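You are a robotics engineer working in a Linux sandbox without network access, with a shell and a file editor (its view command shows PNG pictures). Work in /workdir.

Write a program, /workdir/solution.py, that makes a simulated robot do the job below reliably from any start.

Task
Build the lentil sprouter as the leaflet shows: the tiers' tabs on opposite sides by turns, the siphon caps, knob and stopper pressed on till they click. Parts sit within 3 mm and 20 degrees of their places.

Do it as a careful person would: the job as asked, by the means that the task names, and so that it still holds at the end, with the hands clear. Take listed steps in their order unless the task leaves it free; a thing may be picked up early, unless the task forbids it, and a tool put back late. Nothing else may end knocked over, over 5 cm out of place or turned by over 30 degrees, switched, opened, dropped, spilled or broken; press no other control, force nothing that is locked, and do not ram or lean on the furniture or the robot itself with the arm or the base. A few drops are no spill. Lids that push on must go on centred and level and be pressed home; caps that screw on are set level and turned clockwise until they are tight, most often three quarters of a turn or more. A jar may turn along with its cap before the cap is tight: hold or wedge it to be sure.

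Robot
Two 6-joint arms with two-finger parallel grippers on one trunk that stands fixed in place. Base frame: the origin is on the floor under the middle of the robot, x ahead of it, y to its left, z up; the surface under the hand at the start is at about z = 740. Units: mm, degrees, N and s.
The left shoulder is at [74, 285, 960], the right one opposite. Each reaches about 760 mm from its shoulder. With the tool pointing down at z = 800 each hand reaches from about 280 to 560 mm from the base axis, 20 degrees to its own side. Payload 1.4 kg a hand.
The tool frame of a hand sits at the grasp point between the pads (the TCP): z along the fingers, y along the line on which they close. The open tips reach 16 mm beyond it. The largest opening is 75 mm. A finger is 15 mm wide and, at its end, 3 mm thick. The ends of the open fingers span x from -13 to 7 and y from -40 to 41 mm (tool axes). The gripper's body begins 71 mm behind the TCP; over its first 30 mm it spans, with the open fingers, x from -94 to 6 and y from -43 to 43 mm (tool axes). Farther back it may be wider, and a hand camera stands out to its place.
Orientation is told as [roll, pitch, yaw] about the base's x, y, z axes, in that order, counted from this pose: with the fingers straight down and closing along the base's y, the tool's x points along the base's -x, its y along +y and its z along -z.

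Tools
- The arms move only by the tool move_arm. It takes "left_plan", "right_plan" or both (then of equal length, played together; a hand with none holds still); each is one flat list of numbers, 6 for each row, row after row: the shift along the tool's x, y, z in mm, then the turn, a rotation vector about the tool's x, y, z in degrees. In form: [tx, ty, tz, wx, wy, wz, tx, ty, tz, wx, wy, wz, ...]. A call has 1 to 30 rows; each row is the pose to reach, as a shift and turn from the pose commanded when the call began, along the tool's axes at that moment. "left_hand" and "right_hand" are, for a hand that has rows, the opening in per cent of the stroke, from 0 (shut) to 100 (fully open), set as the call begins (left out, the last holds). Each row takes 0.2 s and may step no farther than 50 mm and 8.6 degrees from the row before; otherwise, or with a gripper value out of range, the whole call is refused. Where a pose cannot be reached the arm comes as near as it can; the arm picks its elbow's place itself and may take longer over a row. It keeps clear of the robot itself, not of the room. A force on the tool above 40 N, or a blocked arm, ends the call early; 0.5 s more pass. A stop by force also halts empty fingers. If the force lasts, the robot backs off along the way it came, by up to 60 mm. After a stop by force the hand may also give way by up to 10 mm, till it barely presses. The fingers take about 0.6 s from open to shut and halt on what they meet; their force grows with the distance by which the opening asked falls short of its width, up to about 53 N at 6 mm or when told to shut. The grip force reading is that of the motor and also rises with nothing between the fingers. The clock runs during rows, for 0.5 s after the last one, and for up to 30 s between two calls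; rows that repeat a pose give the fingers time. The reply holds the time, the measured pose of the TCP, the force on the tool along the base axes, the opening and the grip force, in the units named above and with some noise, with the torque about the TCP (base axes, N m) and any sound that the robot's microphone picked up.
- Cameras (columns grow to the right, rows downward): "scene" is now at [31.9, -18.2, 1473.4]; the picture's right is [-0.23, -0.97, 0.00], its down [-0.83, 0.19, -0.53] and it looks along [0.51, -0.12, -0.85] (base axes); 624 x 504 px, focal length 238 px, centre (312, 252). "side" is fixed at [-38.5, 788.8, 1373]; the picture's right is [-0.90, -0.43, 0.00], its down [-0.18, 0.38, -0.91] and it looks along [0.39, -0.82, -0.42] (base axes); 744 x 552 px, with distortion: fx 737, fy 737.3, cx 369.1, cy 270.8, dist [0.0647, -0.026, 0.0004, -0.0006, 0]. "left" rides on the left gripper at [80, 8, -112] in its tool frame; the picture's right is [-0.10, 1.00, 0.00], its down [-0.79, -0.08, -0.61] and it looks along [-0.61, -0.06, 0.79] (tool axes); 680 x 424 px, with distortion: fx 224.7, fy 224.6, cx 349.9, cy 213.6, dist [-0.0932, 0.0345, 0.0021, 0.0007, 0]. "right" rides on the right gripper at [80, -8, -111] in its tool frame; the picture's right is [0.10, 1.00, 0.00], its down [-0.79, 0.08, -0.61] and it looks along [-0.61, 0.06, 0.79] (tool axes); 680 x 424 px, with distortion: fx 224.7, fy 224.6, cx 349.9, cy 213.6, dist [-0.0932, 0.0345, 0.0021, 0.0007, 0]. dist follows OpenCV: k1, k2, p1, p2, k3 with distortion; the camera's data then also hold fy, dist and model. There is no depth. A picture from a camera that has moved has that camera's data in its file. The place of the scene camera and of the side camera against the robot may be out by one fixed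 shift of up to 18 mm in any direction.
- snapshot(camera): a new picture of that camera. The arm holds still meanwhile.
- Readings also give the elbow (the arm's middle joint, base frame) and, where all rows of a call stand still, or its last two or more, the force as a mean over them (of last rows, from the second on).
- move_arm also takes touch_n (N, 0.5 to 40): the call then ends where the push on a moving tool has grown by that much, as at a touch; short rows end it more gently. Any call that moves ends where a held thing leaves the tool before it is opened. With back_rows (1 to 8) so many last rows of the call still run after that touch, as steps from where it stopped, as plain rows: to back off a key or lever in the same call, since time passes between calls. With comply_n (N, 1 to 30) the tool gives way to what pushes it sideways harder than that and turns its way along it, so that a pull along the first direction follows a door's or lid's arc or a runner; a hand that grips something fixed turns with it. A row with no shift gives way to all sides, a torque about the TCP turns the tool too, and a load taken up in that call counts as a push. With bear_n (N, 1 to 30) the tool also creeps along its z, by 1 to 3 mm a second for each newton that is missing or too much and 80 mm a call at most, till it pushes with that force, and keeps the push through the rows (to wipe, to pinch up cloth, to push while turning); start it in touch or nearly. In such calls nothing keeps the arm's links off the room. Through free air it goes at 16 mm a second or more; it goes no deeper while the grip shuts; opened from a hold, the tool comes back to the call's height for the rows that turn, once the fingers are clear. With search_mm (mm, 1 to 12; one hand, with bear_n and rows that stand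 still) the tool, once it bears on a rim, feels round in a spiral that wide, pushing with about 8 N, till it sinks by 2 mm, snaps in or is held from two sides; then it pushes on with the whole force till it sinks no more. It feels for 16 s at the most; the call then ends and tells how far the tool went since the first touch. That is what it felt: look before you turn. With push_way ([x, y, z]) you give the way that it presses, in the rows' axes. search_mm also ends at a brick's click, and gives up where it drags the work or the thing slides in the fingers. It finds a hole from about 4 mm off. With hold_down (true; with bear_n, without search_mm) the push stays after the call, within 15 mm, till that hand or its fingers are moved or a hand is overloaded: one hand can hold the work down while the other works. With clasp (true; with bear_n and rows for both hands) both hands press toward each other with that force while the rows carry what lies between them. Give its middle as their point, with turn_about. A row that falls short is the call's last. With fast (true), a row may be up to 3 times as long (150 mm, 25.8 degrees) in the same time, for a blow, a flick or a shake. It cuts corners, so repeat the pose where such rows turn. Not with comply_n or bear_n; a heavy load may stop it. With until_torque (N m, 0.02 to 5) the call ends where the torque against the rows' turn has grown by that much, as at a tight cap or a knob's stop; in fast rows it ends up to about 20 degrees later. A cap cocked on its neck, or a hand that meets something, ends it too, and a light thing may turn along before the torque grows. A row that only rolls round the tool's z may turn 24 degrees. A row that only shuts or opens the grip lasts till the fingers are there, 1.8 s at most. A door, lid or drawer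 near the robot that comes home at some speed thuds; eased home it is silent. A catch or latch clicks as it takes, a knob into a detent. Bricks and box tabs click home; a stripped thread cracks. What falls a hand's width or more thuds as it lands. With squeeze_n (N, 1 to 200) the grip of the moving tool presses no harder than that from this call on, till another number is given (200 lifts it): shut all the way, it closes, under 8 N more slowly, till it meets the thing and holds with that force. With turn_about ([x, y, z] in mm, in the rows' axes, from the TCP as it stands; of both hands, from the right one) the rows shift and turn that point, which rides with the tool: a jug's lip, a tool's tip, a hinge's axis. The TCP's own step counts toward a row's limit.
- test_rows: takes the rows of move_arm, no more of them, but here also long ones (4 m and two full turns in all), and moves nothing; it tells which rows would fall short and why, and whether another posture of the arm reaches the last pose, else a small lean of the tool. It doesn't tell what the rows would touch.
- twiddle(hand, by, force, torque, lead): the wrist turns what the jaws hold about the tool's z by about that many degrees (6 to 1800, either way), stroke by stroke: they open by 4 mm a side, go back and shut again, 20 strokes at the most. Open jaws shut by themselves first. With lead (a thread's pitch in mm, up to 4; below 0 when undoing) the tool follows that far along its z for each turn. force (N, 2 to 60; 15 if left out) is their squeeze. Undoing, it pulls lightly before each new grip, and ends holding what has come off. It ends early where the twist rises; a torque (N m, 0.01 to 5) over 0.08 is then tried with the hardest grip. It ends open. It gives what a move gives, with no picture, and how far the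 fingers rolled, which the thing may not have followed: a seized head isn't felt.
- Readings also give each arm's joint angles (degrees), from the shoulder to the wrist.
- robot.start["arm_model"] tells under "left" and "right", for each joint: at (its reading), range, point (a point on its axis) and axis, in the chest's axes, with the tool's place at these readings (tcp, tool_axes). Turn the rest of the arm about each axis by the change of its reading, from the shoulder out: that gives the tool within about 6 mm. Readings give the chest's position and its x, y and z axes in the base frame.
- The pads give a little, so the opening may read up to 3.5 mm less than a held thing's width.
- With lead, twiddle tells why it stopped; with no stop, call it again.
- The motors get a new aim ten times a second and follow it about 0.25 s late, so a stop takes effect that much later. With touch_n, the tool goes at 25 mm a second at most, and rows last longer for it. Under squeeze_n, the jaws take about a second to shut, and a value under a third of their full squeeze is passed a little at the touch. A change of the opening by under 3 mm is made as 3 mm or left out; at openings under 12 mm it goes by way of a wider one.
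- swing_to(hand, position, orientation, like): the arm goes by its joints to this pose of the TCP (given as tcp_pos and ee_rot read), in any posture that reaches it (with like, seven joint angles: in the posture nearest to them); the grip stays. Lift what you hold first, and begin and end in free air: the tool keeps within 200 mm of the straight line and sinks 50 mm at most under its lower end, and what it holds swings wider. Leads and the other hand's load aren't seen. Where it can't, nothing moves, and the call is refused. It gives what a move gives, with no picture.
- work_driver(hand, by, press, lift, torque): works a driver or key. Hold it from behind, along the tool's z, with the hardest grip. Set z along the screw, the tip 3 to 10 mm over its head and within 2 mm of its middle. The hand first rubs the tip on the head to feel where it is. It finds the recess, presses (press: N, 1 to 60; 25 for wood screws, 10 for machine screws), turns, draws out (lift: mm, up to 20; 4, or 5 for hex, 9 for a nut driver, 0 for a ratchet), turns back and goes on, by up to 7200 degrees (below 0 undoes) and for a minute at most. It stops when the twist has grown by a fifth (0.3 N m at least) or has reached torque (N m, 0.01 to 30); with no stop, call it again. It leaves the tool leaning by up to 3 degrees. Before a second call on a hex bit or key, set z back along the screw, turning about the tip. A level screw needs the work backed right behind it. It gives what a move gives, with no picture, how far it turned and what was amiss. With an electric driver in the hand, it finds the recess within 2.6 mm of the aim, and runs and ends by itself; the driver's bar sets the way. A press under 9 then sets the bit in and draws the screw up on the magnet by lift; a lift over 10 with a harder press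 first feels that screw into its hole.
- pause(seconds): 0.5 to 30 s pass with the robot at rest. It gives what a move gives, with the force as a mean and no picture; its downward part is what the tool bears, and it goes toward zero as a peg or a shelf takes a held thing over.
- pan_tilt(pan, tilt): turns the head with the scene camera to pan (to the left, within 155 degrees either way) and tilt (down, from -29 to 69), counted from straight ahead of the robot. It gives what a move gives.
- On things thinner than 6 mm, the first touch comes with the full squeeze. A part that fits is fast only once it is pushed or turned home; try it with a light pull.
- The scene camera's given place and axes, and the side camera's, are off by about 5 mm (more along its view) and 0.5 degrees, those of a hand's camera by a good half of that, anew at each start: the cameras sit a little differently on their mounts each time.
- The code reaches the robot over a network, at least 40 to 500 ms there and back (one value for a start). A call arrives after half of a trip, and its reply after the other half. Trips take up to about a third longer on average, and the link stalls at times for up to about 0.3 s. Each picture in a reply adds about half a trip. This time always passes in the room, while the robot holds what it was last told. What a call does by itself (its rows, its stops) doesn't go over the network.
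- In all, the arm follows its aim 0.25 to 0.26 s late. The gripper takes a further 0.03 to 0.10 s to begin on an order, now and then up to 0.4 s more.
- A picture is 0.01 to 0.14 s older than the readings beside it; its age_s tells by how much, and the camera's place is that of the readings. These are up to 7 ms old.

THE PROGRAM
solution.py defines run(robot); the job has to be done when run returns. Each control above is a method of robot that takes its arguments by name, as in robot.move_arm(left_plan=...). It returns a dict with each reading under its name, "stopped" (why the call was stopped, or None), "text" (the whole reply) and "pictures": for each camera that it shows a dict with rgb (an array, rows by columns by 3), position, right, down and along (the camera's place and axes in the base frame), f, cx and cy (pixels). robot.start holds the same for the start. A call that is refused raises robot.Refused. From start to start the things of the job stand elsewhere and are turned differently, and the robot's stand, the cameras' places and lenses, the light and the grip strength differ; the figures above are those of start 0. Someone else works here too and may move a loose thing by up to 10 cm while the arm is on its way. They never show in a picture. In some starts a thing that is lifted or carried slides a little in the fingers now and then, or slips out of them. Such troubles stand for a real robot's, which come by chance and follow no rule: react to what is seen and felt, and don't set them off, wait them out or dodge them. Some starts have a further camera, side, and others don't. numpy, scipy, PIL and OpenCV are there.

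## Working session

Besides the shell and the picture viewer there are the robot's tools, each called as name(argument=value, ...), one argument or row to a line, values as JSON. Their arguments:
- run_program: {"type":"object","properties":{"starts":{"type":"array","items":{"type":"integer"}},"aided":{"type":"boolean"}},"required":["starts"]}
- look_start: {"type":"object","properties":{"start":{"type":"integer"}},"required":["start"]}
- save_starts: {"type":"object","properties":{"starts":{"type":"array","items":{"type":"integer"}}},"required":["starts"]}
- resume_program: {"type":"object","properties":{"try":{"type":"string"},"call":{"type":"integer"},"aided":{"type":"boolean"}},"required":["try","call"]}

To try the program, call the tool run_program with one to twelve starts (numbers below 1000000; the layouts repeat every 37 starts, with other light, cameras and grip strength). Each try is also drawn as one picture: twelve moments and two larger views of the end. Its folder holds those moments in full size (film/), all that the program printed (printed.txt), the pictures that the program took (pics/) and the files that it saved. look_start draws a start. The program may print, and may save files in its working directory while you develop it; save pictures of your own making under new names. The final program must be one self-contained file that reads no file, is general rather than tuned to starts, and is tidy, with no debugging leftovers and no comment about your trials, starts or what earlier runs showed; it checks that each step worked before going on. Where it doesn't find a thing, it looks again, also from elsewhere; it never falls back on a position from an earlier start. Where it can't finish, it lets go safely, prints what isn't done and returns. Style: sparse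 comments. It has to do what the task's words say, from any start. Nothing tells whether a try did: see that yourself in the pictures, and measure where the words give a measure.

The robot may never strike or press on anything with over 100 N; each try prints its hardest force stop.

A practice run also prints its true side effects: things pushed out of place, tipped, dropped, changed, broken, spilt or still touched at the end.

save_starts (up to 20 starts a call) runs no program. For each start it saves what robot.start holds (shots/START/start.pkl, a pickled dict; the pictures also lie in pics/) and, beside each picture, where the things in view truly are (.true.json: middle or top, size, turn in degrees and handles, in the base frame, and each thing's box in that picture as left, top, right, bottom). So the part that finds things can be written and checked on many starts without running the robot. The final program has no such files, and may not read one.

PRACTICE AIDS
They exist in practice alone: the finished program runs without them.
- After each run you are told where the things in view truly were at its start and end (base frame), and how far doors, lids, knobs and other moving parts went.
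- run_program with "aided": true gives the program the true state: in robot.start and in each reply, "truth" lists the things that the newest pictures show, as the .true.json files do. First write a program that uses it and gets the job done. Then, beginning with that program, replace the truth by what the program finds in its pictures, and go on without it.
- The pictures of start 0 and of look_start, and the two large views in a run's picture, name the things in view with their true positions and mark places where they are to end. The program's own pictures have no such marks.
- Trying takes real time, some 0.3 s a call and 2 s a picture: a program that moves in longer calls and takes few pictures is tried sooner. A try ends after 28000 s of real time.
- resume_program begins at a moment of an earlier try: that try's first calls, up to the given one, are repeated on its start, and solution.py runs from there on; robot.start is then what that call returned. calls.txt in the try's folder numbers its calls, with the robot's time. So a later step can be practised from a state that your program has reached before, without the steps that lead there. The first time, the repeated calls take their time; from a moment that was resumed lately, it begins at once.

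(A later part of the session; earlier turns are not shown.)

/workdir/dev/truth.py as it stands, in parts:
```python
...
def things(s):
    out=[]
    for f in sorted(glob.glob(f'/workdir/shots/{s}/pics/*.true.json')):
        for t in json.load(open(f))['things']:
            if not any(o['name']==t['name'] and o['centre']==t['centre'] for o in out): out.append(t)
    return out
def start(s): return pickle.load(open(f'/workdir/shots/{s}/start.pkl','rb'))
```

View /workdir/dev/a.png

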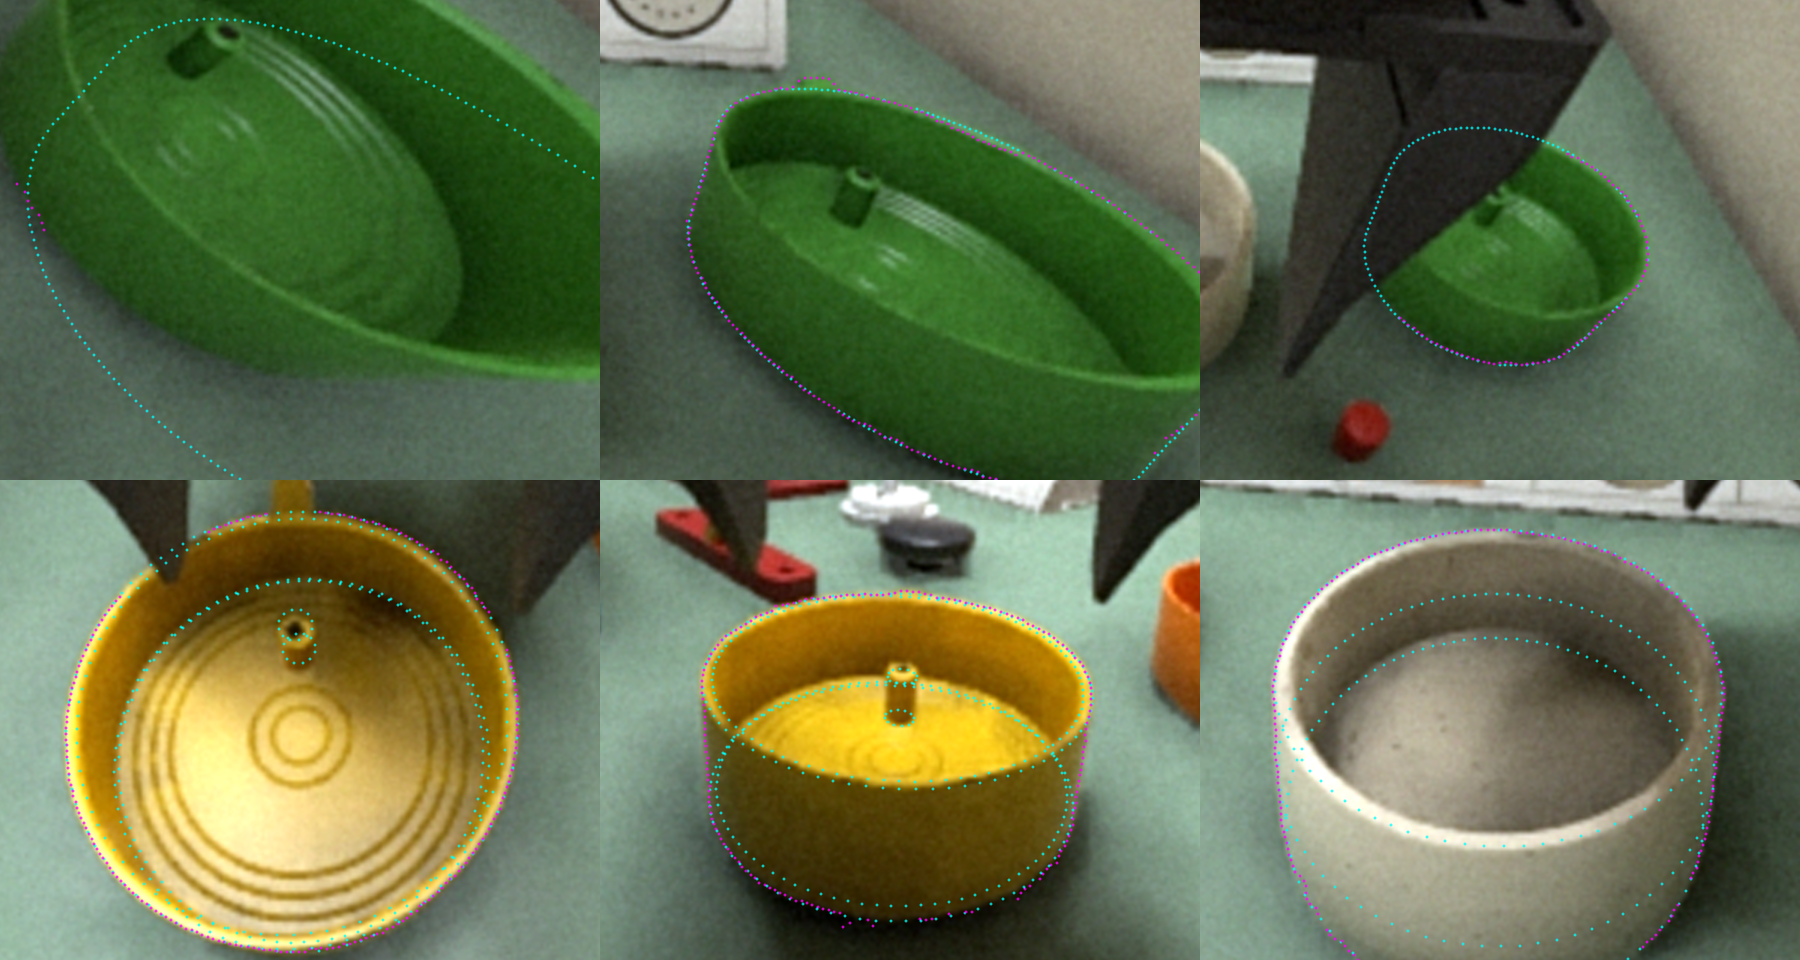

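```bash
cd /workdir; ls; ls dev runs; cat solution.py | head -80
```

```text
dev
pics
runs
shots
solution.py
start0
dev:
a.png
all.txt
b.png
ba-0.9.pkl
ba.py
ba0.9.pkl
ba0.pkl
base0.py
cam.py
crop.py
fit0.py
g1.py
g2.py
g3.py
k1.py
k10.pkl
k2.py
k3.pkl
k3.py
k5.pkl
kin.py
lf.png
sheet.py
sheet0.png
sheet12.png
sheet24.png
sheet36.png
side.png
truth.py
v1.py

runs:
002_start1
004_start3
005_start3
006_start10
006_start3
006_start5
007_start3
import numpy as np, cv2, json, pickle
from scipy.spatial.transform import Rotation as Rot
R0=np.diag([-1.,1,-1])
def rpy(r): return Rot.from_euler('xyz',r,degrees=True).as_matrix()@R0
def to_rpy(R): return Rot.from_matrix(R@R0).as_euler('xyz',degrees=True)
class B:
    def __init__(s,robot):
        s.r=robot; s.last=robot.start
    def pose(s,h): return np.array(s.last[h+'_tcp_pos'],float), rpy(s.last[h+'_ee_rot'])
    def go(s,h,p,R,step=30,ang=6,**kw):
        p0,Rc=s.pose(h)
        d=Rc.T@(np.array(p,float)-p0); w=Rot.from_matrix(Rc.T@R).as_rotvec(degrees=True)
        n=int(max(1,np.ceil(np.linalg.norm(d)/step),np.ceil(np.linalg.norm(w)/ang)))
        n=min(n,30)
        rows=[float(x) for i in range(1,n+1) for x in np.r_[d,w]*i/n]
        s.last=s.r.move_arm(**{h+'_plan':rows},**kw)
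        q,Q=s.pose(h)
        print('go',h,np.round(p,1),np.round(to_rpy(R),1),'->',q,s.last[h+'_ee_rot'],s.last[h+'_contact_force'],s.last[h+'_joint angles'],s.last['stopped'],list(s.last.get('pictures',{})))
        return s.last
import sys
def run(robot):
    sys.stdout=open('out.txt','w')
    np.set_printoptions(precision=1,suppress=True,linewidth=200)
    b=B(robot); h='right'
    b.go('left',[250,330,1000],rpy([0,0,0]))
    b.go(h,[400,-200,900],rpy([0,0,0]))
    cmd=np.array([400,-200,900.]); R=rpy([0,0,0])
    def mv(d,n=1,hold=0,tag='',**kw):
        nonlocal cmd
        dd=R.T@np.array(d,float); cmd=cmd+d
        rows=[float(x) for i in list(range(1,n+1))+[n]*hold for x in np.r_[dd*i/n,0,0,0]]
        r=robot.move_arm(right_plan=rows,**kw)
        print(tag,d,n,hold,'cmd',cmd,'err',np.array(r['right_tcp_pos'])-cmd,r['right_ee_rot'],r['right_contact_force'],r['time_s'],r['stopped'])
    for i in range(4): mv([0,0,0])
    mv([0,0,0],10)
    for ax in range(3):
        e=np.eye(3)[ax]
        for i in range(7): mv(e*0.5)
        for i in range(9): mv(-e*0.5)
    for k in range(2):
        mv([0,0,-20],4); mv([0,0,0]); mv([0,0,-10],5); mv([0,0,-5],5); mv([0,0,-5],5,touch_n=5);mv([0,0,-5],5,touch_n=5); mv([0,0,45],3); mv([0,0,0],5)
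    mv([0,0,-20],4,3);mv([20,0,0],4,3);mv([0,20,0],4,3);mv([-20,-20,20],4,3)
    mv([0,0,-100],4); 
    for i in range(3): mv([0,0,0],3)
    sys.stdout.flush()
```

```bash
cd /workdir/dev; for f in cam.py truth.py base0.py kin.py v1.py; do echo "=== $f"; cat $f; done
```

```text
=== cam.py
import numpy as np, cv2, json
from scipy.spatial.transform import Rotation as Rot
class View:
    def __init__(s,pic):
        s.img=np.asarray(pic['rgb'],np.float32)
        U,_,Vt=np.linalg.svd(np.column_stack([pic['right'],pic['down'],pic['along']])); s.R=U@Vt
        s.C=np.array(pic['position'],float)
        s.f=np.array([pic['f'],pic.get('fy',pic['f'])]); s.c=np.array([pic['cx'],pic['cy']],float)
        s.k=np.array(pic.get('dist',np.zeros(5)),float)
    def pix(s,q):
        x=q[...,:2]/np.maximum(q[...,2:],1e-3); r2=(x**2).sum(-1,keepdims=True); k=s.k
        xy=x[...,:1]*x[...,1:]
        d=x*(1+r2*(k[0]+r2*(k[1]+r2*k[4])))+np.concatenate([2*k[2]*xy+k[3]*(r2+2*x[...,:1]**2),k[2]*(r2+2*x[...,1:]**2)+2*k[3]*xy],-1)
        return d*s.f+s.c
    def project(s,P): return s.pix((np.asarray(P,float)-s.C)@s.R)
    def rays(s,uv):
        uv=np.asarray(uv,float); x=(uv-s.c)/s.f
        for _ in range(12):
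            x=x+(uv-s.pix(np.concatenate([x,np.ones_like(x[...,:1])],-1)))/s.f
        return np.concatenate([x,np.ones_like(x[...,:1])],-1)@s.R.T
    def on_plane(s,uv,z):
        d=s.rays(uv); return s.C+d*((z-s.C[2])/d[...,2:])
def load(f):
    p=json.load(open(f[:-4]+'.json')); p['rgb']=cv2.imread(f)[:,:,::-1].copy(); return p
=== truth.py
import json,glob,pickle,numpy as np
def things(s):
    out=[]
    for f in sorted(glob.glob(f'/workdir/shots/{s}/pics/*.true.json')):
        for t in json.load(open(f))['things']:
            if not any(o['name']==t['name'] and o['centre']==t['centre'] for o in out): out.append(t)
    return out
def start(s): return pickle.load(open(f'/workdir/shots/{s}/start.pkl','rb'))
=== base0.py
import numpy as np, cv2, json, pickle
from scipy.spatial.transform import Rotation as Rot
R0=np.diag([-1.,1,-1])
def rpy(r): return Rot.from_euler('xyz',r,degrees=True).as_matrix()@R0
def to_rpy(R): return Rot.from_matrix(R@R0).as_euler('xyz',degrees=True)
class B:
    def __init__(s,robot):
        s.r=robot; s.last=robot.start
    def pose(s,h): return np.array(s.last[h+'_tcp_pos'],float), rpy(s.last[h+'_ee_rot'])
    def go(s,h,p,R,step=30,ang=6,**kw):
        p0,Rc=s.pose(h)
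        d=Rc.T@(np.array(p,float)-p0); w=Rot.from_matrix(Rc.T@R).as_rotvec(degrees=True)
        n=int(max(1,np.ceil(np.linalg.norm(d)/step),np.ceil(np.linalg.norm(w)/ang)))
        n=min(n,30)
        rows=[float(x) for i in range(1,n+1) for x in np.r_[d,w]*i/n]
        s.last=s.r.move_arm(**{h+'_plan':rows},**kw)
        q,Q=s.pose(h)
        print('go',h,np.round(p,1),np.round(to_rpy(R),1),'->',q,s.last[h+'_ee_rot'],s.last[h+'_contact_force'],s.last[h+'_joint angles'],s.last['stopped'],list(s.last.get('pictures',{})))
        return s.last
=== kin.py
import numpy as np
from scipy.spatial.transform import Rotation as Rot
J=[0,1,3,4,5,6]
def rot(a,d):
    a=np.asarray(a,float); K=np.array([[0,-a[2],a[1]],[a[2],0,-a[0]],[-a[1],a[0],0]]); t=np.radians(d)
    return np.eye(3)+np.sin(t)*K+(1-np.cos(t))*K@K
class Arm:
    def __init__(s,m):
        s.at=np.array(m['at'])[J]; s.pt=np.array(m['point'])[J]+[0,0,960]; s.ax=np.array(m['axis'])[J]; s.ax/=np.linalg.norm(s.ax,axis=1,keepdims=True)
        s.tcp=np.array(m['tcp'])+[0,0,960]; s.R=np.array(m['tool_axes']).T
    def fk(s,q):
        R=np.eye(3); t=np.zeros(3); P=[];A=[]
        for i in range(6):
            P.append(R@s.pt[i]+t); A.append(R@s.ax[i])
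            r=rot(s.ax[i],q[i]-s.at[i]); t=t+R@(s.pt[i]-r@s.pt[i]); R=R@r
        return R@s.tcp+t,R@s.R,np.array(P),np.array(A)
=== v1.py
from cam import *
from scipy.optimize import least_squares
np.set_printoptions(precision=2,suppress=True,linewidth=200)
def ramp(x,a,b): return np.clip((x-a)/(b-a),0,1)
def prep(v):
    im=cv2.GaussianBlur(v.img,(0,0),1.2); L=np.log(im+4); ch=np.stack([L[...,0]-L[...,1],L[...,2]-L[...,1]],-1)
    m=(ch[...,0]<-0.03)&(ch[...,0]>-0.35)&(ch[...,1]>-0.45)&(ch[...,1]<0.0)&(im[...,1]>50)
    tab=np.median(ch[m],0); lum=np.median(im[m][:,1])
    v.raw=v.img; v.img=(v.img*np.exp([-(tab[0]+0.19),0,-(tab[1]+0.12)])/lum).astype('float32'); return v
def member(w,name):
    r,g,b=w[...,0],w[...,1],w[...,2]
    x=r-0.5*(g+b); y=0.866*(g-b); l=w.max(-1)
    h=np.degrees(np.arctan2(y,x)); s=np.hypot(x,y)/(l+0.05)
    if name=='yellow': return ramp(h,30,38)*ramp(h,75,62)*ramp(s,0.2,0.35)
    if name=='orange': return ramp(h,5,12)*ramp(h,42,34)*ramp(s,0.2,0.4)
    if name=='green': return ramp(h,75,90)*ramp(h,160,145)*ramp(s,0.27,0.42)
    if name=='cap': return ramp(np.abs(h),16,9)*ramp(s,0.2,0.4)
    if name=='knob': return ramp(h,10,20)*ramp(h,62,48)*ramp(s,0.15,0.25)
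    if name=='stopper': return ramp(np.abs(h+140),50,35)*ramp(s,0.1,0.25)
    return ramp((r-g)/(l+0.05),-0.12,-0.04)*ramp(s,0.4,0.3)*ramp(l,0.35,0.5)
ANG=np.linspace(0,2*np.pi,96,endpoint=False)
def circle(r,z,c=(0,0),a=ANG): return np.stack([c[0]+r*np.cos(a),c[1]+r*np.sin(a),np.full_like(a,z)],-1)
def outline(v,R,t,circles,step=2.0):
    P=np.vstack([circle(*c) for c in circles])
    q=(P@R.T+t-v.C)@v.R; x=q[:,:2]/np.maximum(q[:,2:],1)*v.f
    i=cv2.convexHull(x.astype(np.float32),returnPoints=False).ravel(); j=np.roll(i,-1)
    L=np.r_[0,np.cumsum(np.linalg.norm(x[j]-x[i],axis=1))]
    s=np.linspace(0,L[-1],int(np.clip(L[-1]/step,24,240)),endpoint=False); k=np.searchsorted(L,s,'right')-1
    f=((s-L[k])/(L[k+1]-L[k]))[:,None]
    T=P[j[k]]-P[i[k]]
    return P[i[k]]+f*T, T/np.linalg.norm(T,axis=1,keepdims=True), (i[k],j[k],f)
MODE=[0.0]
def edges(v,W,T,name,reach):
    uv=v.project(W); t=v.project(W+0.05*T)-uv; t/=np.linalg.norm(t,axis=1,keepdims=True)+1e-12
    n=np.stack([t[:,1],-t[:,0]],1)
    s=np.arange(-reach-3,reach+3.01,0.5)
    g=uv[:,None,None]+s[None,:,None,None]*n[:,None,None]+np.array([-1,0,1.])[None,None,:,None]*t[:,None,None]
    g=g.astype(np.float32)
    prof=cv2.remap(v.img,g[...,0].reshape(len(uv),-1),g[...,1].reshape(len(uv),-1),cv2.INTER_LINEAR).reshape(len(uv),len(s),3,3).mean(2)
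    m=member(prof,name); cs=np.cumsum(np.pad(m,((0,0),(1,0))),1)
    idx=np.arange(6,len(s)-6)
    step=((cs[:,idx]-cs[:,idx-5])-(cs[:,idx+6]-cs[:,idx+1]))/5
    k=np.argmax(step-0.15*np.abs(s[idx])/reach,1); st=step[np.arange(len(uv)),k]; k=idx[k]
    r=np.arange(len(uv))[:,None]; off=s[k]
    for _ in range(2):
        k=np.clip(np.round((off-s[0])*2).astype(int),5,len(s)-6)
        w=prof[r,k[:,None]+np.arange(-5,6)]
        fg=w[:,:2].mean(1); bg=w[:,-2:].mean(1); d=fg-bg
        if MODE[0]==0: d=d-0.6*d.mean(1,keepdims=True)
        else:
            f=w[:,:4].mean(1) if MODE[0]>0 else bg
            f=f/(np.linalg.norm(f,axis=1,keepdims=True)+1e-9); d=d-abs(MODE[0])*(d*f).sum(1,keepdims=True)*f
        al=np.clip(((w-bg[:,None])*d[:,None]).sum(-1)/np.maximum(((fg-bg)*d).sum(-1,keepdims=True),1e-4),-0.1,1.1)
        off=s[k]+0.5*(al[:,2:-2].sum(1)-3.5)
    H,Wd=v.img.shape[:2]
    ok=(st>0.45)&(uv[:,0]>3)&(uv[:,0]<Wd-4)&(uv[:,1]>3)&(uv[:,1]<H-4)
    if hasattr(v,'hide'): ok&=v.hide[np.clip(uv[:,1].astype(int),0,H-1),np.clip(uv[:,0].astype(int),0,Wd-1)]==0
    return uv+off[:,None]*n,n,ok
FING=[(16,-4.5,2.5),(-10,-28,6.5),(-35,-56,15),(-47,-96,19),(-70,-96,23)]
def hide(v,hand,gap):
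    sg=1 if hand=='left' else -1
    C=np.array([80,7.8*sg,-111.6]); R=np.array([[-0.0975*sg,-0.787,-0.609],[0.995,-0.077*sg,-0.06*sg],[0,-0.612,0.791]])
    m=np.zeros(v.img.shape[:2],'uint8')
    parts=[[(x,s*(gap/2+y),z) for z,b,th in FING[i:i+2] for x in (b,7) for y in (0,th)] for s in (-1,1) for i in range(4)]
    parts.append([(x,y,z) for x in (-94,7) for y in (-45,45) for z in (-66,-100)]); parts.append([(x,y,z) for x in (-70,-14) for y in (-30,30) for z in (-90,-150)])
    for p in parts: cv2.fillConvexPoly(m,cv2.convexHull(np.round(v.pix((np.array(p)-C)@R)).astype('int32')),1)
    v.hide=cv2.dilate(m,np.ones((15,15),'uint8'))
def draw(v,curves,pts=None,box=None,sc=4,gain=150,rot=True):
    im=np.clip(v.img[:,:,::-1]*gain,0,255).astype('uint8'); im=cv2.resize(im,None,fx=sc,fy=sc,interpolation=cv2.INTER_CUBIC)
    for c in curves:
        for p in (v.project(c)+0.5)*sc: cv2.circle(im,(int(p[0]),int(p[1])),1,(255,255,0),-1)
    if pts is not None:
        for p in (pts+0.5)*sc: cv2.circle(im,(int(p[0]),int(p[1])),1,(255,0,255),-1)
    if box is not None: im=cv2.getRectSubPix(im,((box[2]-box[0])*sc,(box[3]-box[1])*sc),((box[0]+box[2])*sc/2,(box[1]+box[3])*sc/2))
    return im[::-1,::-1].copy() if rot else im
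```

View /workdir/start0/pics/000_scene.png

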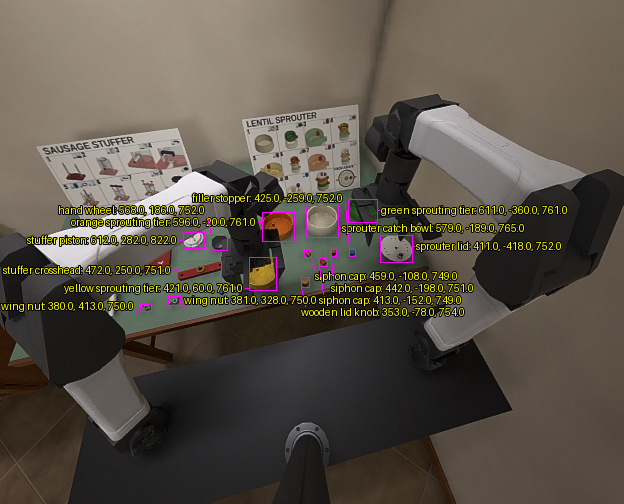

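```bash
cd /workdir/dev; for f in ba.py k3.py g3.py sheet.py crop.py; do echo "=== $f"; cat $f; done; python -c "
import truth,json
for t in truth.things(3): print(json.dumps(t))
s=truth.start(3); print(s.keys()); print(s['arm_model']['right'])
"; ls ../runs/005_start3 ../runs/005_start3/pics | head -60
```

```text
=== ba.py
from v1 import *
import pickle,sys
from truth import things
MODE[0]=float(sys.argv[1])
V=[]
st,log=pickle.load(open('../runs/005_start3/log.pkl','rb'))
for rd,sn in log[:-3]: v=prep(View(sn['pictures']['right'])); v.rd=rd; v.h='right'; V.append(v)
st,log=pickle.load(open('../runs/006_start3/log.pkl','rb'))
for h,rd,sn in log: v=prep(View(sn['pictures'][h])); v.rd=rd; v.h=h; V.append(v)
for v in V: hide(v,v.h,75); v.R0,v.C0=v.R.copy(),v.C.copy()
SH={'tier':[[55,5],[55,42]],'bowl':[[60,3],[58.5,25],[56.5,50]],'lid':[[55,6],[55,9]],'cap':[[9,0],[9,20.5],[7.5,22]],'knob':[[13,0],[13,26.5],[11.5,28]],'stopper':[[7,0],[10.5,9],[10.5,22]]}
SH={k:np.array(x,float) for k,x in SH.items()}
O=[]
for t in things(3):
    c=np.array(t['centre']); c[2]=740; n=t['name']
    if 'tier' in n: c[:2]-=10*np.array([np.cos(np.radians(t['yaw'])),np.sin(np.radians(t['yaw']))]); O.append([n.split()[0],'tier',c])
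    for k in ('knob','bowl','sprouter lid','stopper','siphon'):
        if k in n and t['tilt']<5: k={'sprouter lid':'lid','siphon':'cap'}.get(k,k); O.append([k,k,c])
O0=[o[2].copy() for o in O]; SH0={k:x.copy() for k,x in SH.items()}
off={};n=0
for k in SH: off[k]=n; n+=SH[k].size
oo=n; n+=2*len(O); oc=n; n+=6*len(V)
for it,reach in enumerate((22,18,12,8,5,3,3,2.5,2.5,2.5,2.5,2.5)):
    H=np.zeros((n,n)); g=np.zeros(n); stat={}
    for vi,v in enumerate(V):
        v.cnt=0
        for oi,(name,sh,c) in enumerate(O):
            if it<3 and sh in('cap','knob','stopper'): continue
            q=(c-v.C)@v.R
            if q[2]<70 or abs(q[0]/q[2])>1.7 or abs(q[1]/q[2])>1.2: continue
            P,T,(i,j,f)=outline(v,np.eye(3),c,SH[sh]); e,nn,ok=edges(v,P+c,T,name,reach)
            if ok.mean()<0.3: continue
            v.cnt+=1
            W=(P+c)[ok]; e,nn,i,j,f=e[ok],nn[ok],i[ok],j[ok],f[ok,0]
            uv=v.project(W); r=((uv-e)*nn).sum(1)
            G=np.stack([((v.project(W+0.01*d)-uv)*nn).sum(1)/0.01 for d in np.eye(3)],1)
            Js=np.zeros((len(W),SH[sh].size)); ar=np.arange(len(W))
            for ii,ff in ((i,1-f),(j,f)):
                a=ANG[ii%96]; Js[ar,2*(ii//96)]+=ff*(G[:,0]*np.cos(a)+G[:,1]*np.sin(a)); Js[ar,2*(ii//96)+1]+=ff*G[:,2]
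            Jm=np.hstack([Js,G[:,:2],-G,-np.radians(np.cross(W-v.C,G))])
            ix=np.r_[off[sh]+np.arange(SH[sh].size),oo+2*oi+np.arange(2),oc+6*vi+np.arange(6)]
            w=1/(1+(r/max(0.4,reach/5))**2)
            H[np.ix_(ix,ix)]+=Jm.T@(Jm*w[:,None]); g[ix]-=Jm.T@(w*r); stat.setdefault(name,[]).append(np.r_[np.median(np.abs(r)),ok.mean()])
    d=np.r_[np.concatenate([(SH[k]-SH0[k]).ravel() for k in SH]),np.concatenate([(o[2]-c)[:2] for o,c in zip(O,O0)]),np.concatenate([np.r_[v.C-v.C0,Rot.from_matrix(v.R@v.R0.T).as_rotvec(degrees=True)] for v in V])]
    sd=np.r_[np.full(oo,0.001 if it<6 else 2),np.full(oc-oo,0.001 if it<6 else 0.1),np.tile([10,10,10,3,3,3],len(V))]
    sd[3]=0.001
    x=np.linalg.solve(H+np.diag(sd**-2.),g-d/sd**2)
    for k in SH: SH[k]+=x[off[k]:off[k]+SH[k].size].reshape(-1,2)
    for oi,o in enumerate(O): o[2][:2]+=x[oo+2*oi:oo+2*oi+2]
    for vi,v in enumerate(V): y=x[oc+6*vi:oc+6*vi+6]; v.C=v.C+y[:3]; v.R=Rot.from_rotvec(y[3:],degrees=True).as_matrix()@v.R
print({k:np.median(s,0) for k,s in stat.items()})
for k in SH: print(k,SH[k].ravel())
print([(o[0],(o[2]-c)[:2]) for o,c in zip(O,O0)])
pickle.dump(([(v.h,v.rd,v.R,v.C,v.R0,v.C0,v.cnt,np.linalg.inv(H[oc+6*i:oc+6*i+6,oc+6*i:oc+6*i+6]+np.diag([.01]*3+[.1]*3))) for i,v in enumerate(V)],O,SH),open(f'ba{sys.argv[1]}.pkl','wb'))
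=== k3.py
import pickle
exec(open('k2.py').read().split('for s in (3')[0])
cams,O,SH=pickle.load(open('ba-0.9.pkl','rb'))
st,log=pickle.load(open('../runs/006_start3/log.pkl','rb'))
for h in ('right','left'):
    A=Arm(st['arm_model'][h])
    for sets in ([],['sag'],['gain'],['play'],['base'],['geo'],['base','sag'],['base','gain'],['base','play'],['base','geo'],['sag','gain','play','geo','base']):
        Hs=[];ys=[];Ws=[];prev=A.at;good=[]
        for hh,rd,R,C,R0,C0,cnt,cov in cams:
            if hh!=h: continue
            q=np.array(rd[h+'_joint angles'])[J]
            H,sd=rows(A,q,R0,C0,sets,prev); prev=q
            if cnt<3: continue
            cov=cov*0.3+np.diag([.4]*3+[.08]*3)**2
            Hs.append(H);ys.append(np.r_[C-C0,Rot.from_matrix(R@R0.T).as_rotvec(degrees=True)]);Ws.append(np.linalg.cholesky(np.linalg.inv(cov)).T); good.append(cnt>=4)
        def solve(ix):
            M=np.vstack([Ws[i]@Hs[i] for i in ix]+[np.diag(1/sd)]); y=np.concatenate([Ws[i]@ys[i] for i in ix]+[sd*0]); return np.linalg.lstsq(M,y,rcond=None)[0]
        n=len(Hs); x=solve(range(n))
        e=np.array([ys[i]-Hs[i]@solve([j for j in range(n) if j!=i]) for i in range(n) if good[i]])
        print(h,sets,'loo',np.sqrt((e**2).mean(0)), x[:18] if len(sets)<2 else x[12:24])
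=== g3.py
from v1 import *; import pickle
from kin import *
MODE[0]=-0.9
cams,O,SH=pickle.load(open('ba-0.9.pkl','rb'))
st,log=pickle.load(open('../runs/005_start3/log.pkl','rb'))
pics=[sn['pictures']['right'] for rd,sn in log[:-3]]
st,log=pickle.load(open('../runs/006_start3/log.pkl','rb')); pics+=[sn['pictures'][h] for h,rd,sn in log]
def view(i):
    v=prep(View(pics[i])); v.R,v.C=cams[i][2:4]; hide(v,cams[i][0],75); return v
if __name__=='__main__':
  ims=[]
  for i,name in ((7,'green'),(8,'green'),(22,'green'),(0,'yellow'),(5,'yellow'),(8,'bowl')):
    v=view(i); o=[o for o in O if o[0]==name][0]; c=o[2]
    P,T,_=outline(v,np.eye(3),c,SH[o[1]]); e,n,ok=edges(v,P+c,T,name,3)
    u=v.project(c+[0,0,25]).astype(int); s=2 if name=='green' else 1
    cur=[P+c] if name=='green' else [circle(*x)+c for x in SH[o[1]]]
    if name=='yellow':
        pc=28*np.array([np.cos(np.radians(49)),np.sin(np.radians(49))]); cur+=[circle(52,42)+c,circle(52,7)+c,circle(5,23,pc,ANG[::8])+c,circle(5,7,pc,ANG[::8])+c]
    ims.append(draw(v,cur,e[ok],(u[0]-100,u[1]-80,u[0]+100,u[1]+80),3,170))
  cv2.imwrite('a.png',np.vstack([np.hstack(ims[:3]),np.hstack(ims[3:])]))
=== sheet.py
import sys,cv2,numpy as np
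# sheet.py out cols scale rot files...
out,cols,sc,rot=sys.argv[1],int(sys.argv[2]),float(sys.argv[3]),int(sys.argv[4])
ims=[]
for f in sys.argv[5:]:
    im=cv2.imread(f)
    if rot: im=im[::-1,::-1].copy()
    im=cv2.resize(im,None,fx=sc,fy=sc,interpolation=cv2.INTER_CUBIC if sc>1 else cv2.INTER_AREA)
    cv2.putText(im,f.split('/')[-1][:-4],(5,18),0,0.55,(0,255,255),1)
    ims.append(im)
H=max(i.shape[0] for i in ims);W=max(i.shape[1] for i in ims)
ims=[cv2.copyMakeBorder(i,0,H-i.shape[0],0,W-i.shape[1],0) for i in ims]
while len(ims)%cols: ims.append(ims[0]*0)
cv2.imwrite(out,np.vstack([np.hstack(ims[i:i+cols]) for i in range(0,len(ims),cols)]))
=== crop.py
import sys,cv2,numpy as np
# crop.py out cols scale gain x0 y0 x1 y1 rot files...
out,cols,sc,g=sys.argv[1],int(sys.argv[2]),float(sys.argv[3]),float(sys.argv[4])
x0,y0,x1,y1,rot=map(int,sys.argv[5:10])
ims=[]
for f in sys.argv[10:]:
    im=cv2.imread(f)[y0:y1,x0:x1]
    if rot: im=im[::-1,::-1].copy()
    im=np.clip(im*g,0,255).astype('uint8')
    im=cv2.resize(im,None,fx=sc,fy=sc,interpolation=cv2.INTER_CUBIC if sc>1 else cv2.INTER_AREA)
    cv2.putText(im,f.split('/')[-1][:-4],(5,18),0,0.55,(0,255,255),1)
    ims.append(im)
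while len(ims)%cols: ims.append(ims[0]*0)
cv2.imwrite(out,np.vstack([np.hstack(ims[i:i+cols]) for i in range(0,len(ims),cols)]))
{"name": "sprouter catch bowl", "centre": [508.0, -189.0, 765.0], "size": [120.0, 120.0, 50.0], "yaw": -89.0, "tilt": 0, "foot_top_z": [740.0, 790.0], "box": [226, 221, 269, 263]}
{"name": "green sprouting tier", "centre": [540.0, -360.0, 761.0], "size": [130.0, 110.0, 42.0], "yaw": -9.0, "tilt": 0, "foot_top_z": [740.0, 782.0], "box": [160, 240, 221, 287]}
{"name": "yellow sprouting tier", "centre": [367.0, 39.0, 761.0], "size": [130.0, 110.0, 42.0], "yaw": 49.0, "tilt": 0, "foot_top_z": [740.0, 782.0], "box": [321, 131, 397, 206]}
{"name": "orange sprouting tier", "centre": [533.0, -13.0, 761.0], "size": [130.0, 110.0, 42.0], "yaw": 29.0, "tilt": 0, "foot_top_z": [740.0, 782.0], "box": [315, 218, 371, 268]}
{"name": "sprouter lid", "centre": [366.0, -381.0, 752.0], "size": [110.0, 110.0, 24.0], "yaw": -69.0, "tilt": 0, "foot_top_z": [740.0, 764.0], "box": [94, 175, 167, 226]}
{"name": "siphon cap", "centre": [368.0, -132.0, 749.0], "size": [18.0, 18.0, 22.0], "yaw": -97.0, "tilt": 89, "foot_top_z": [740.0, 758.0], "box": [252, 178, 269, 190]}
{"name": "siphon cap", "centre": [341.0, -223.0, 749.0], "size": [18.0, 18.0, 22.0], "yaw": -52.0, "tilt": 89, "foot_top_z": [740.0, 758.0], "box": [196, 171, 211, 188]}
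{"name": "siphon cap", "centre": [436.0, -291.0, 751.0], "size": [18.0, 18.0, 22.0], "yaw": -102.0, "tilt": 0, "foot_top_z": [740.0, 762.0], "box": [191, 218, 205, 233]}
{"name": "wooden lid knob", "centre": [287.0, -79.0, 754.0], "size": [26.0, 26.0, 28.0], "yaw": 59.0, "tilt": 0, "foot_top_z": [740.0, 768.0], "box": [262, 122, 285, 146]}
{"name": "filler stopper", "centre": [285.0, -168.0, 752.0], "size": [21.0, 21.0, 23.0], "yaw": 62.0, "tilt": 0, "foot_top_z": [740.0, 763.0], "box": [206, 134, 224, 151]}
{"name": "vent cap", "centre": [307.0, 188.0, 748.0], "size": [13.0, 13.0, 16.0], "yaw": -89.0, "tilt": 0, "foot_top_z": [740.0, 756.0], "box": [452, 113, 466, 126]}
{"name": "stuffer crosshead", "centre": [402.0, 250.0, 751.0], "size": [152.0, 28.0, 22.0], "yaw": -85.0, "tilt": 0, "foot_top_z": [740.0, 762.0], "box": [439, 151, 535, 188]}
{"name": "hand wheel", "centre": [497.0, 186.0, 752.0], "size": [58.0, 58.0, 25.0], "yaw": -89.0, "tilt": 0, "foot_top_z": [740.0, 765.0], "box": [434, 208, 460, 229]}
{"name": "wing nut", "centre": [310.0, 328.0, 750.0], "size": [36.0, 17.0, 20.0], "yaw": -59.0, "tilt": 0, "foot_top_z": [740.0, 760.0], "box": [542, 102, 573, 120]}
{"name": "stuffer piston", "centre": [541.0, 282.0, 822.0], "size": [70.0, 70.0, 164.0], "yaw": -149.0, "tilt": 0, "foot_top_z": [740.0, 904.0], "box": [466, 212, 533, 296]}
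{"name": "wing nut", "centre": [309.0, 413.0, 750.0], "size": [36.0, 17.0, 20.0], "yaw": -119.0, "tilt": 0, "foot_top_z": [740.0, 760.0], "box": [604, 90, 638, 107]}
dict_keys(['stopped', 'text', 'time_s', 'left_tcp_pos', 'left_ee_rot', 'left_contact_force', 'left_wrist_torque', 'left_finger_gap', 'left_gripper_force', 'left_joint angles', 'left_elbow', 'right_tcp_pos', 'right_ee_rot', 'right_contact_force', 'right_wrist_torque', 'right_finger_gap', 'right_gripper_force', 'right_joint angles', 'right_elbow', 'chest position', 'chest axes', 'head pan, tilt', 'pictures', 'arm_model'])
{'at': [0.72, 10.08, 0.0, 96.98, 72.61, 89.62, 0.53], 'range': [[-148.0, 173.0], [-88.0, 118.0], [0.0, 0.0], [2.0, 175.0], [-88.0, 88.0], [2.0, 178.0], [-118.0, 118.0]], 'point': [[60.0, -300.0, -40.9], [80.0, -299.7, 0.0], [80.0, -299.7, 0.0], [126.2, -299.1, 259.9], [378.0, -296.0, 245.4], [417.9, -295.5, 171.6], [378.6, -295.8, 136.1]], 'axis': [[0.0, 0.0, 1.0], [-0.0125, 0.9999, 0.0], [0.0, 0.0, 0.0], [-0.0125, 0.9999, 0.0], [-0.0125, 0.9999, 0.0], [-0.9999, -0.0125, -0.0057], [0.0056, 0.0067, -1.0]], 'slides': [False, False, False, False, False, False, False], 'tcp': [335.3, -295.1, 4.9], 'tool_axes': [[-1.0, -0.0033, -0.0056], [-0.0034, 1.0, 0.0067], [0.0056, 0.0067, -1.0]]}
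../runs/005_start3:
calls.txt
film
film.png
log.pkl
pics
printed.txt
solution.py

../runs/005_start3/pics:
000_left.json
000_left.png
000_right.json
000_right.png
000_scene.json
000_scene.png
000_side.json
000_side.png
007_right.json
007_right.png
011_right.json
011_right.png
014_right.json
014_right.png
018_right.json
018_right.png
022_right.json
022_right.png
025_right.json
025_right.png
028_right.json
028_right.png
029_side.json
029_side.png
035_right.json
035_right.png
038_right.json
038_right.png
042_right.json
042_right.png
047_right.json
047_right.png
050_right.json
050_right.png
054_right.json
054_right.png
057_right.json
057_right.png
062_right.json
062_right.png
065_right.json
065_right.png
069_right.json
069_right.png
072_right.json
072_right.png
076_right.json
076_right.png
079_right.json
079_right.png
```

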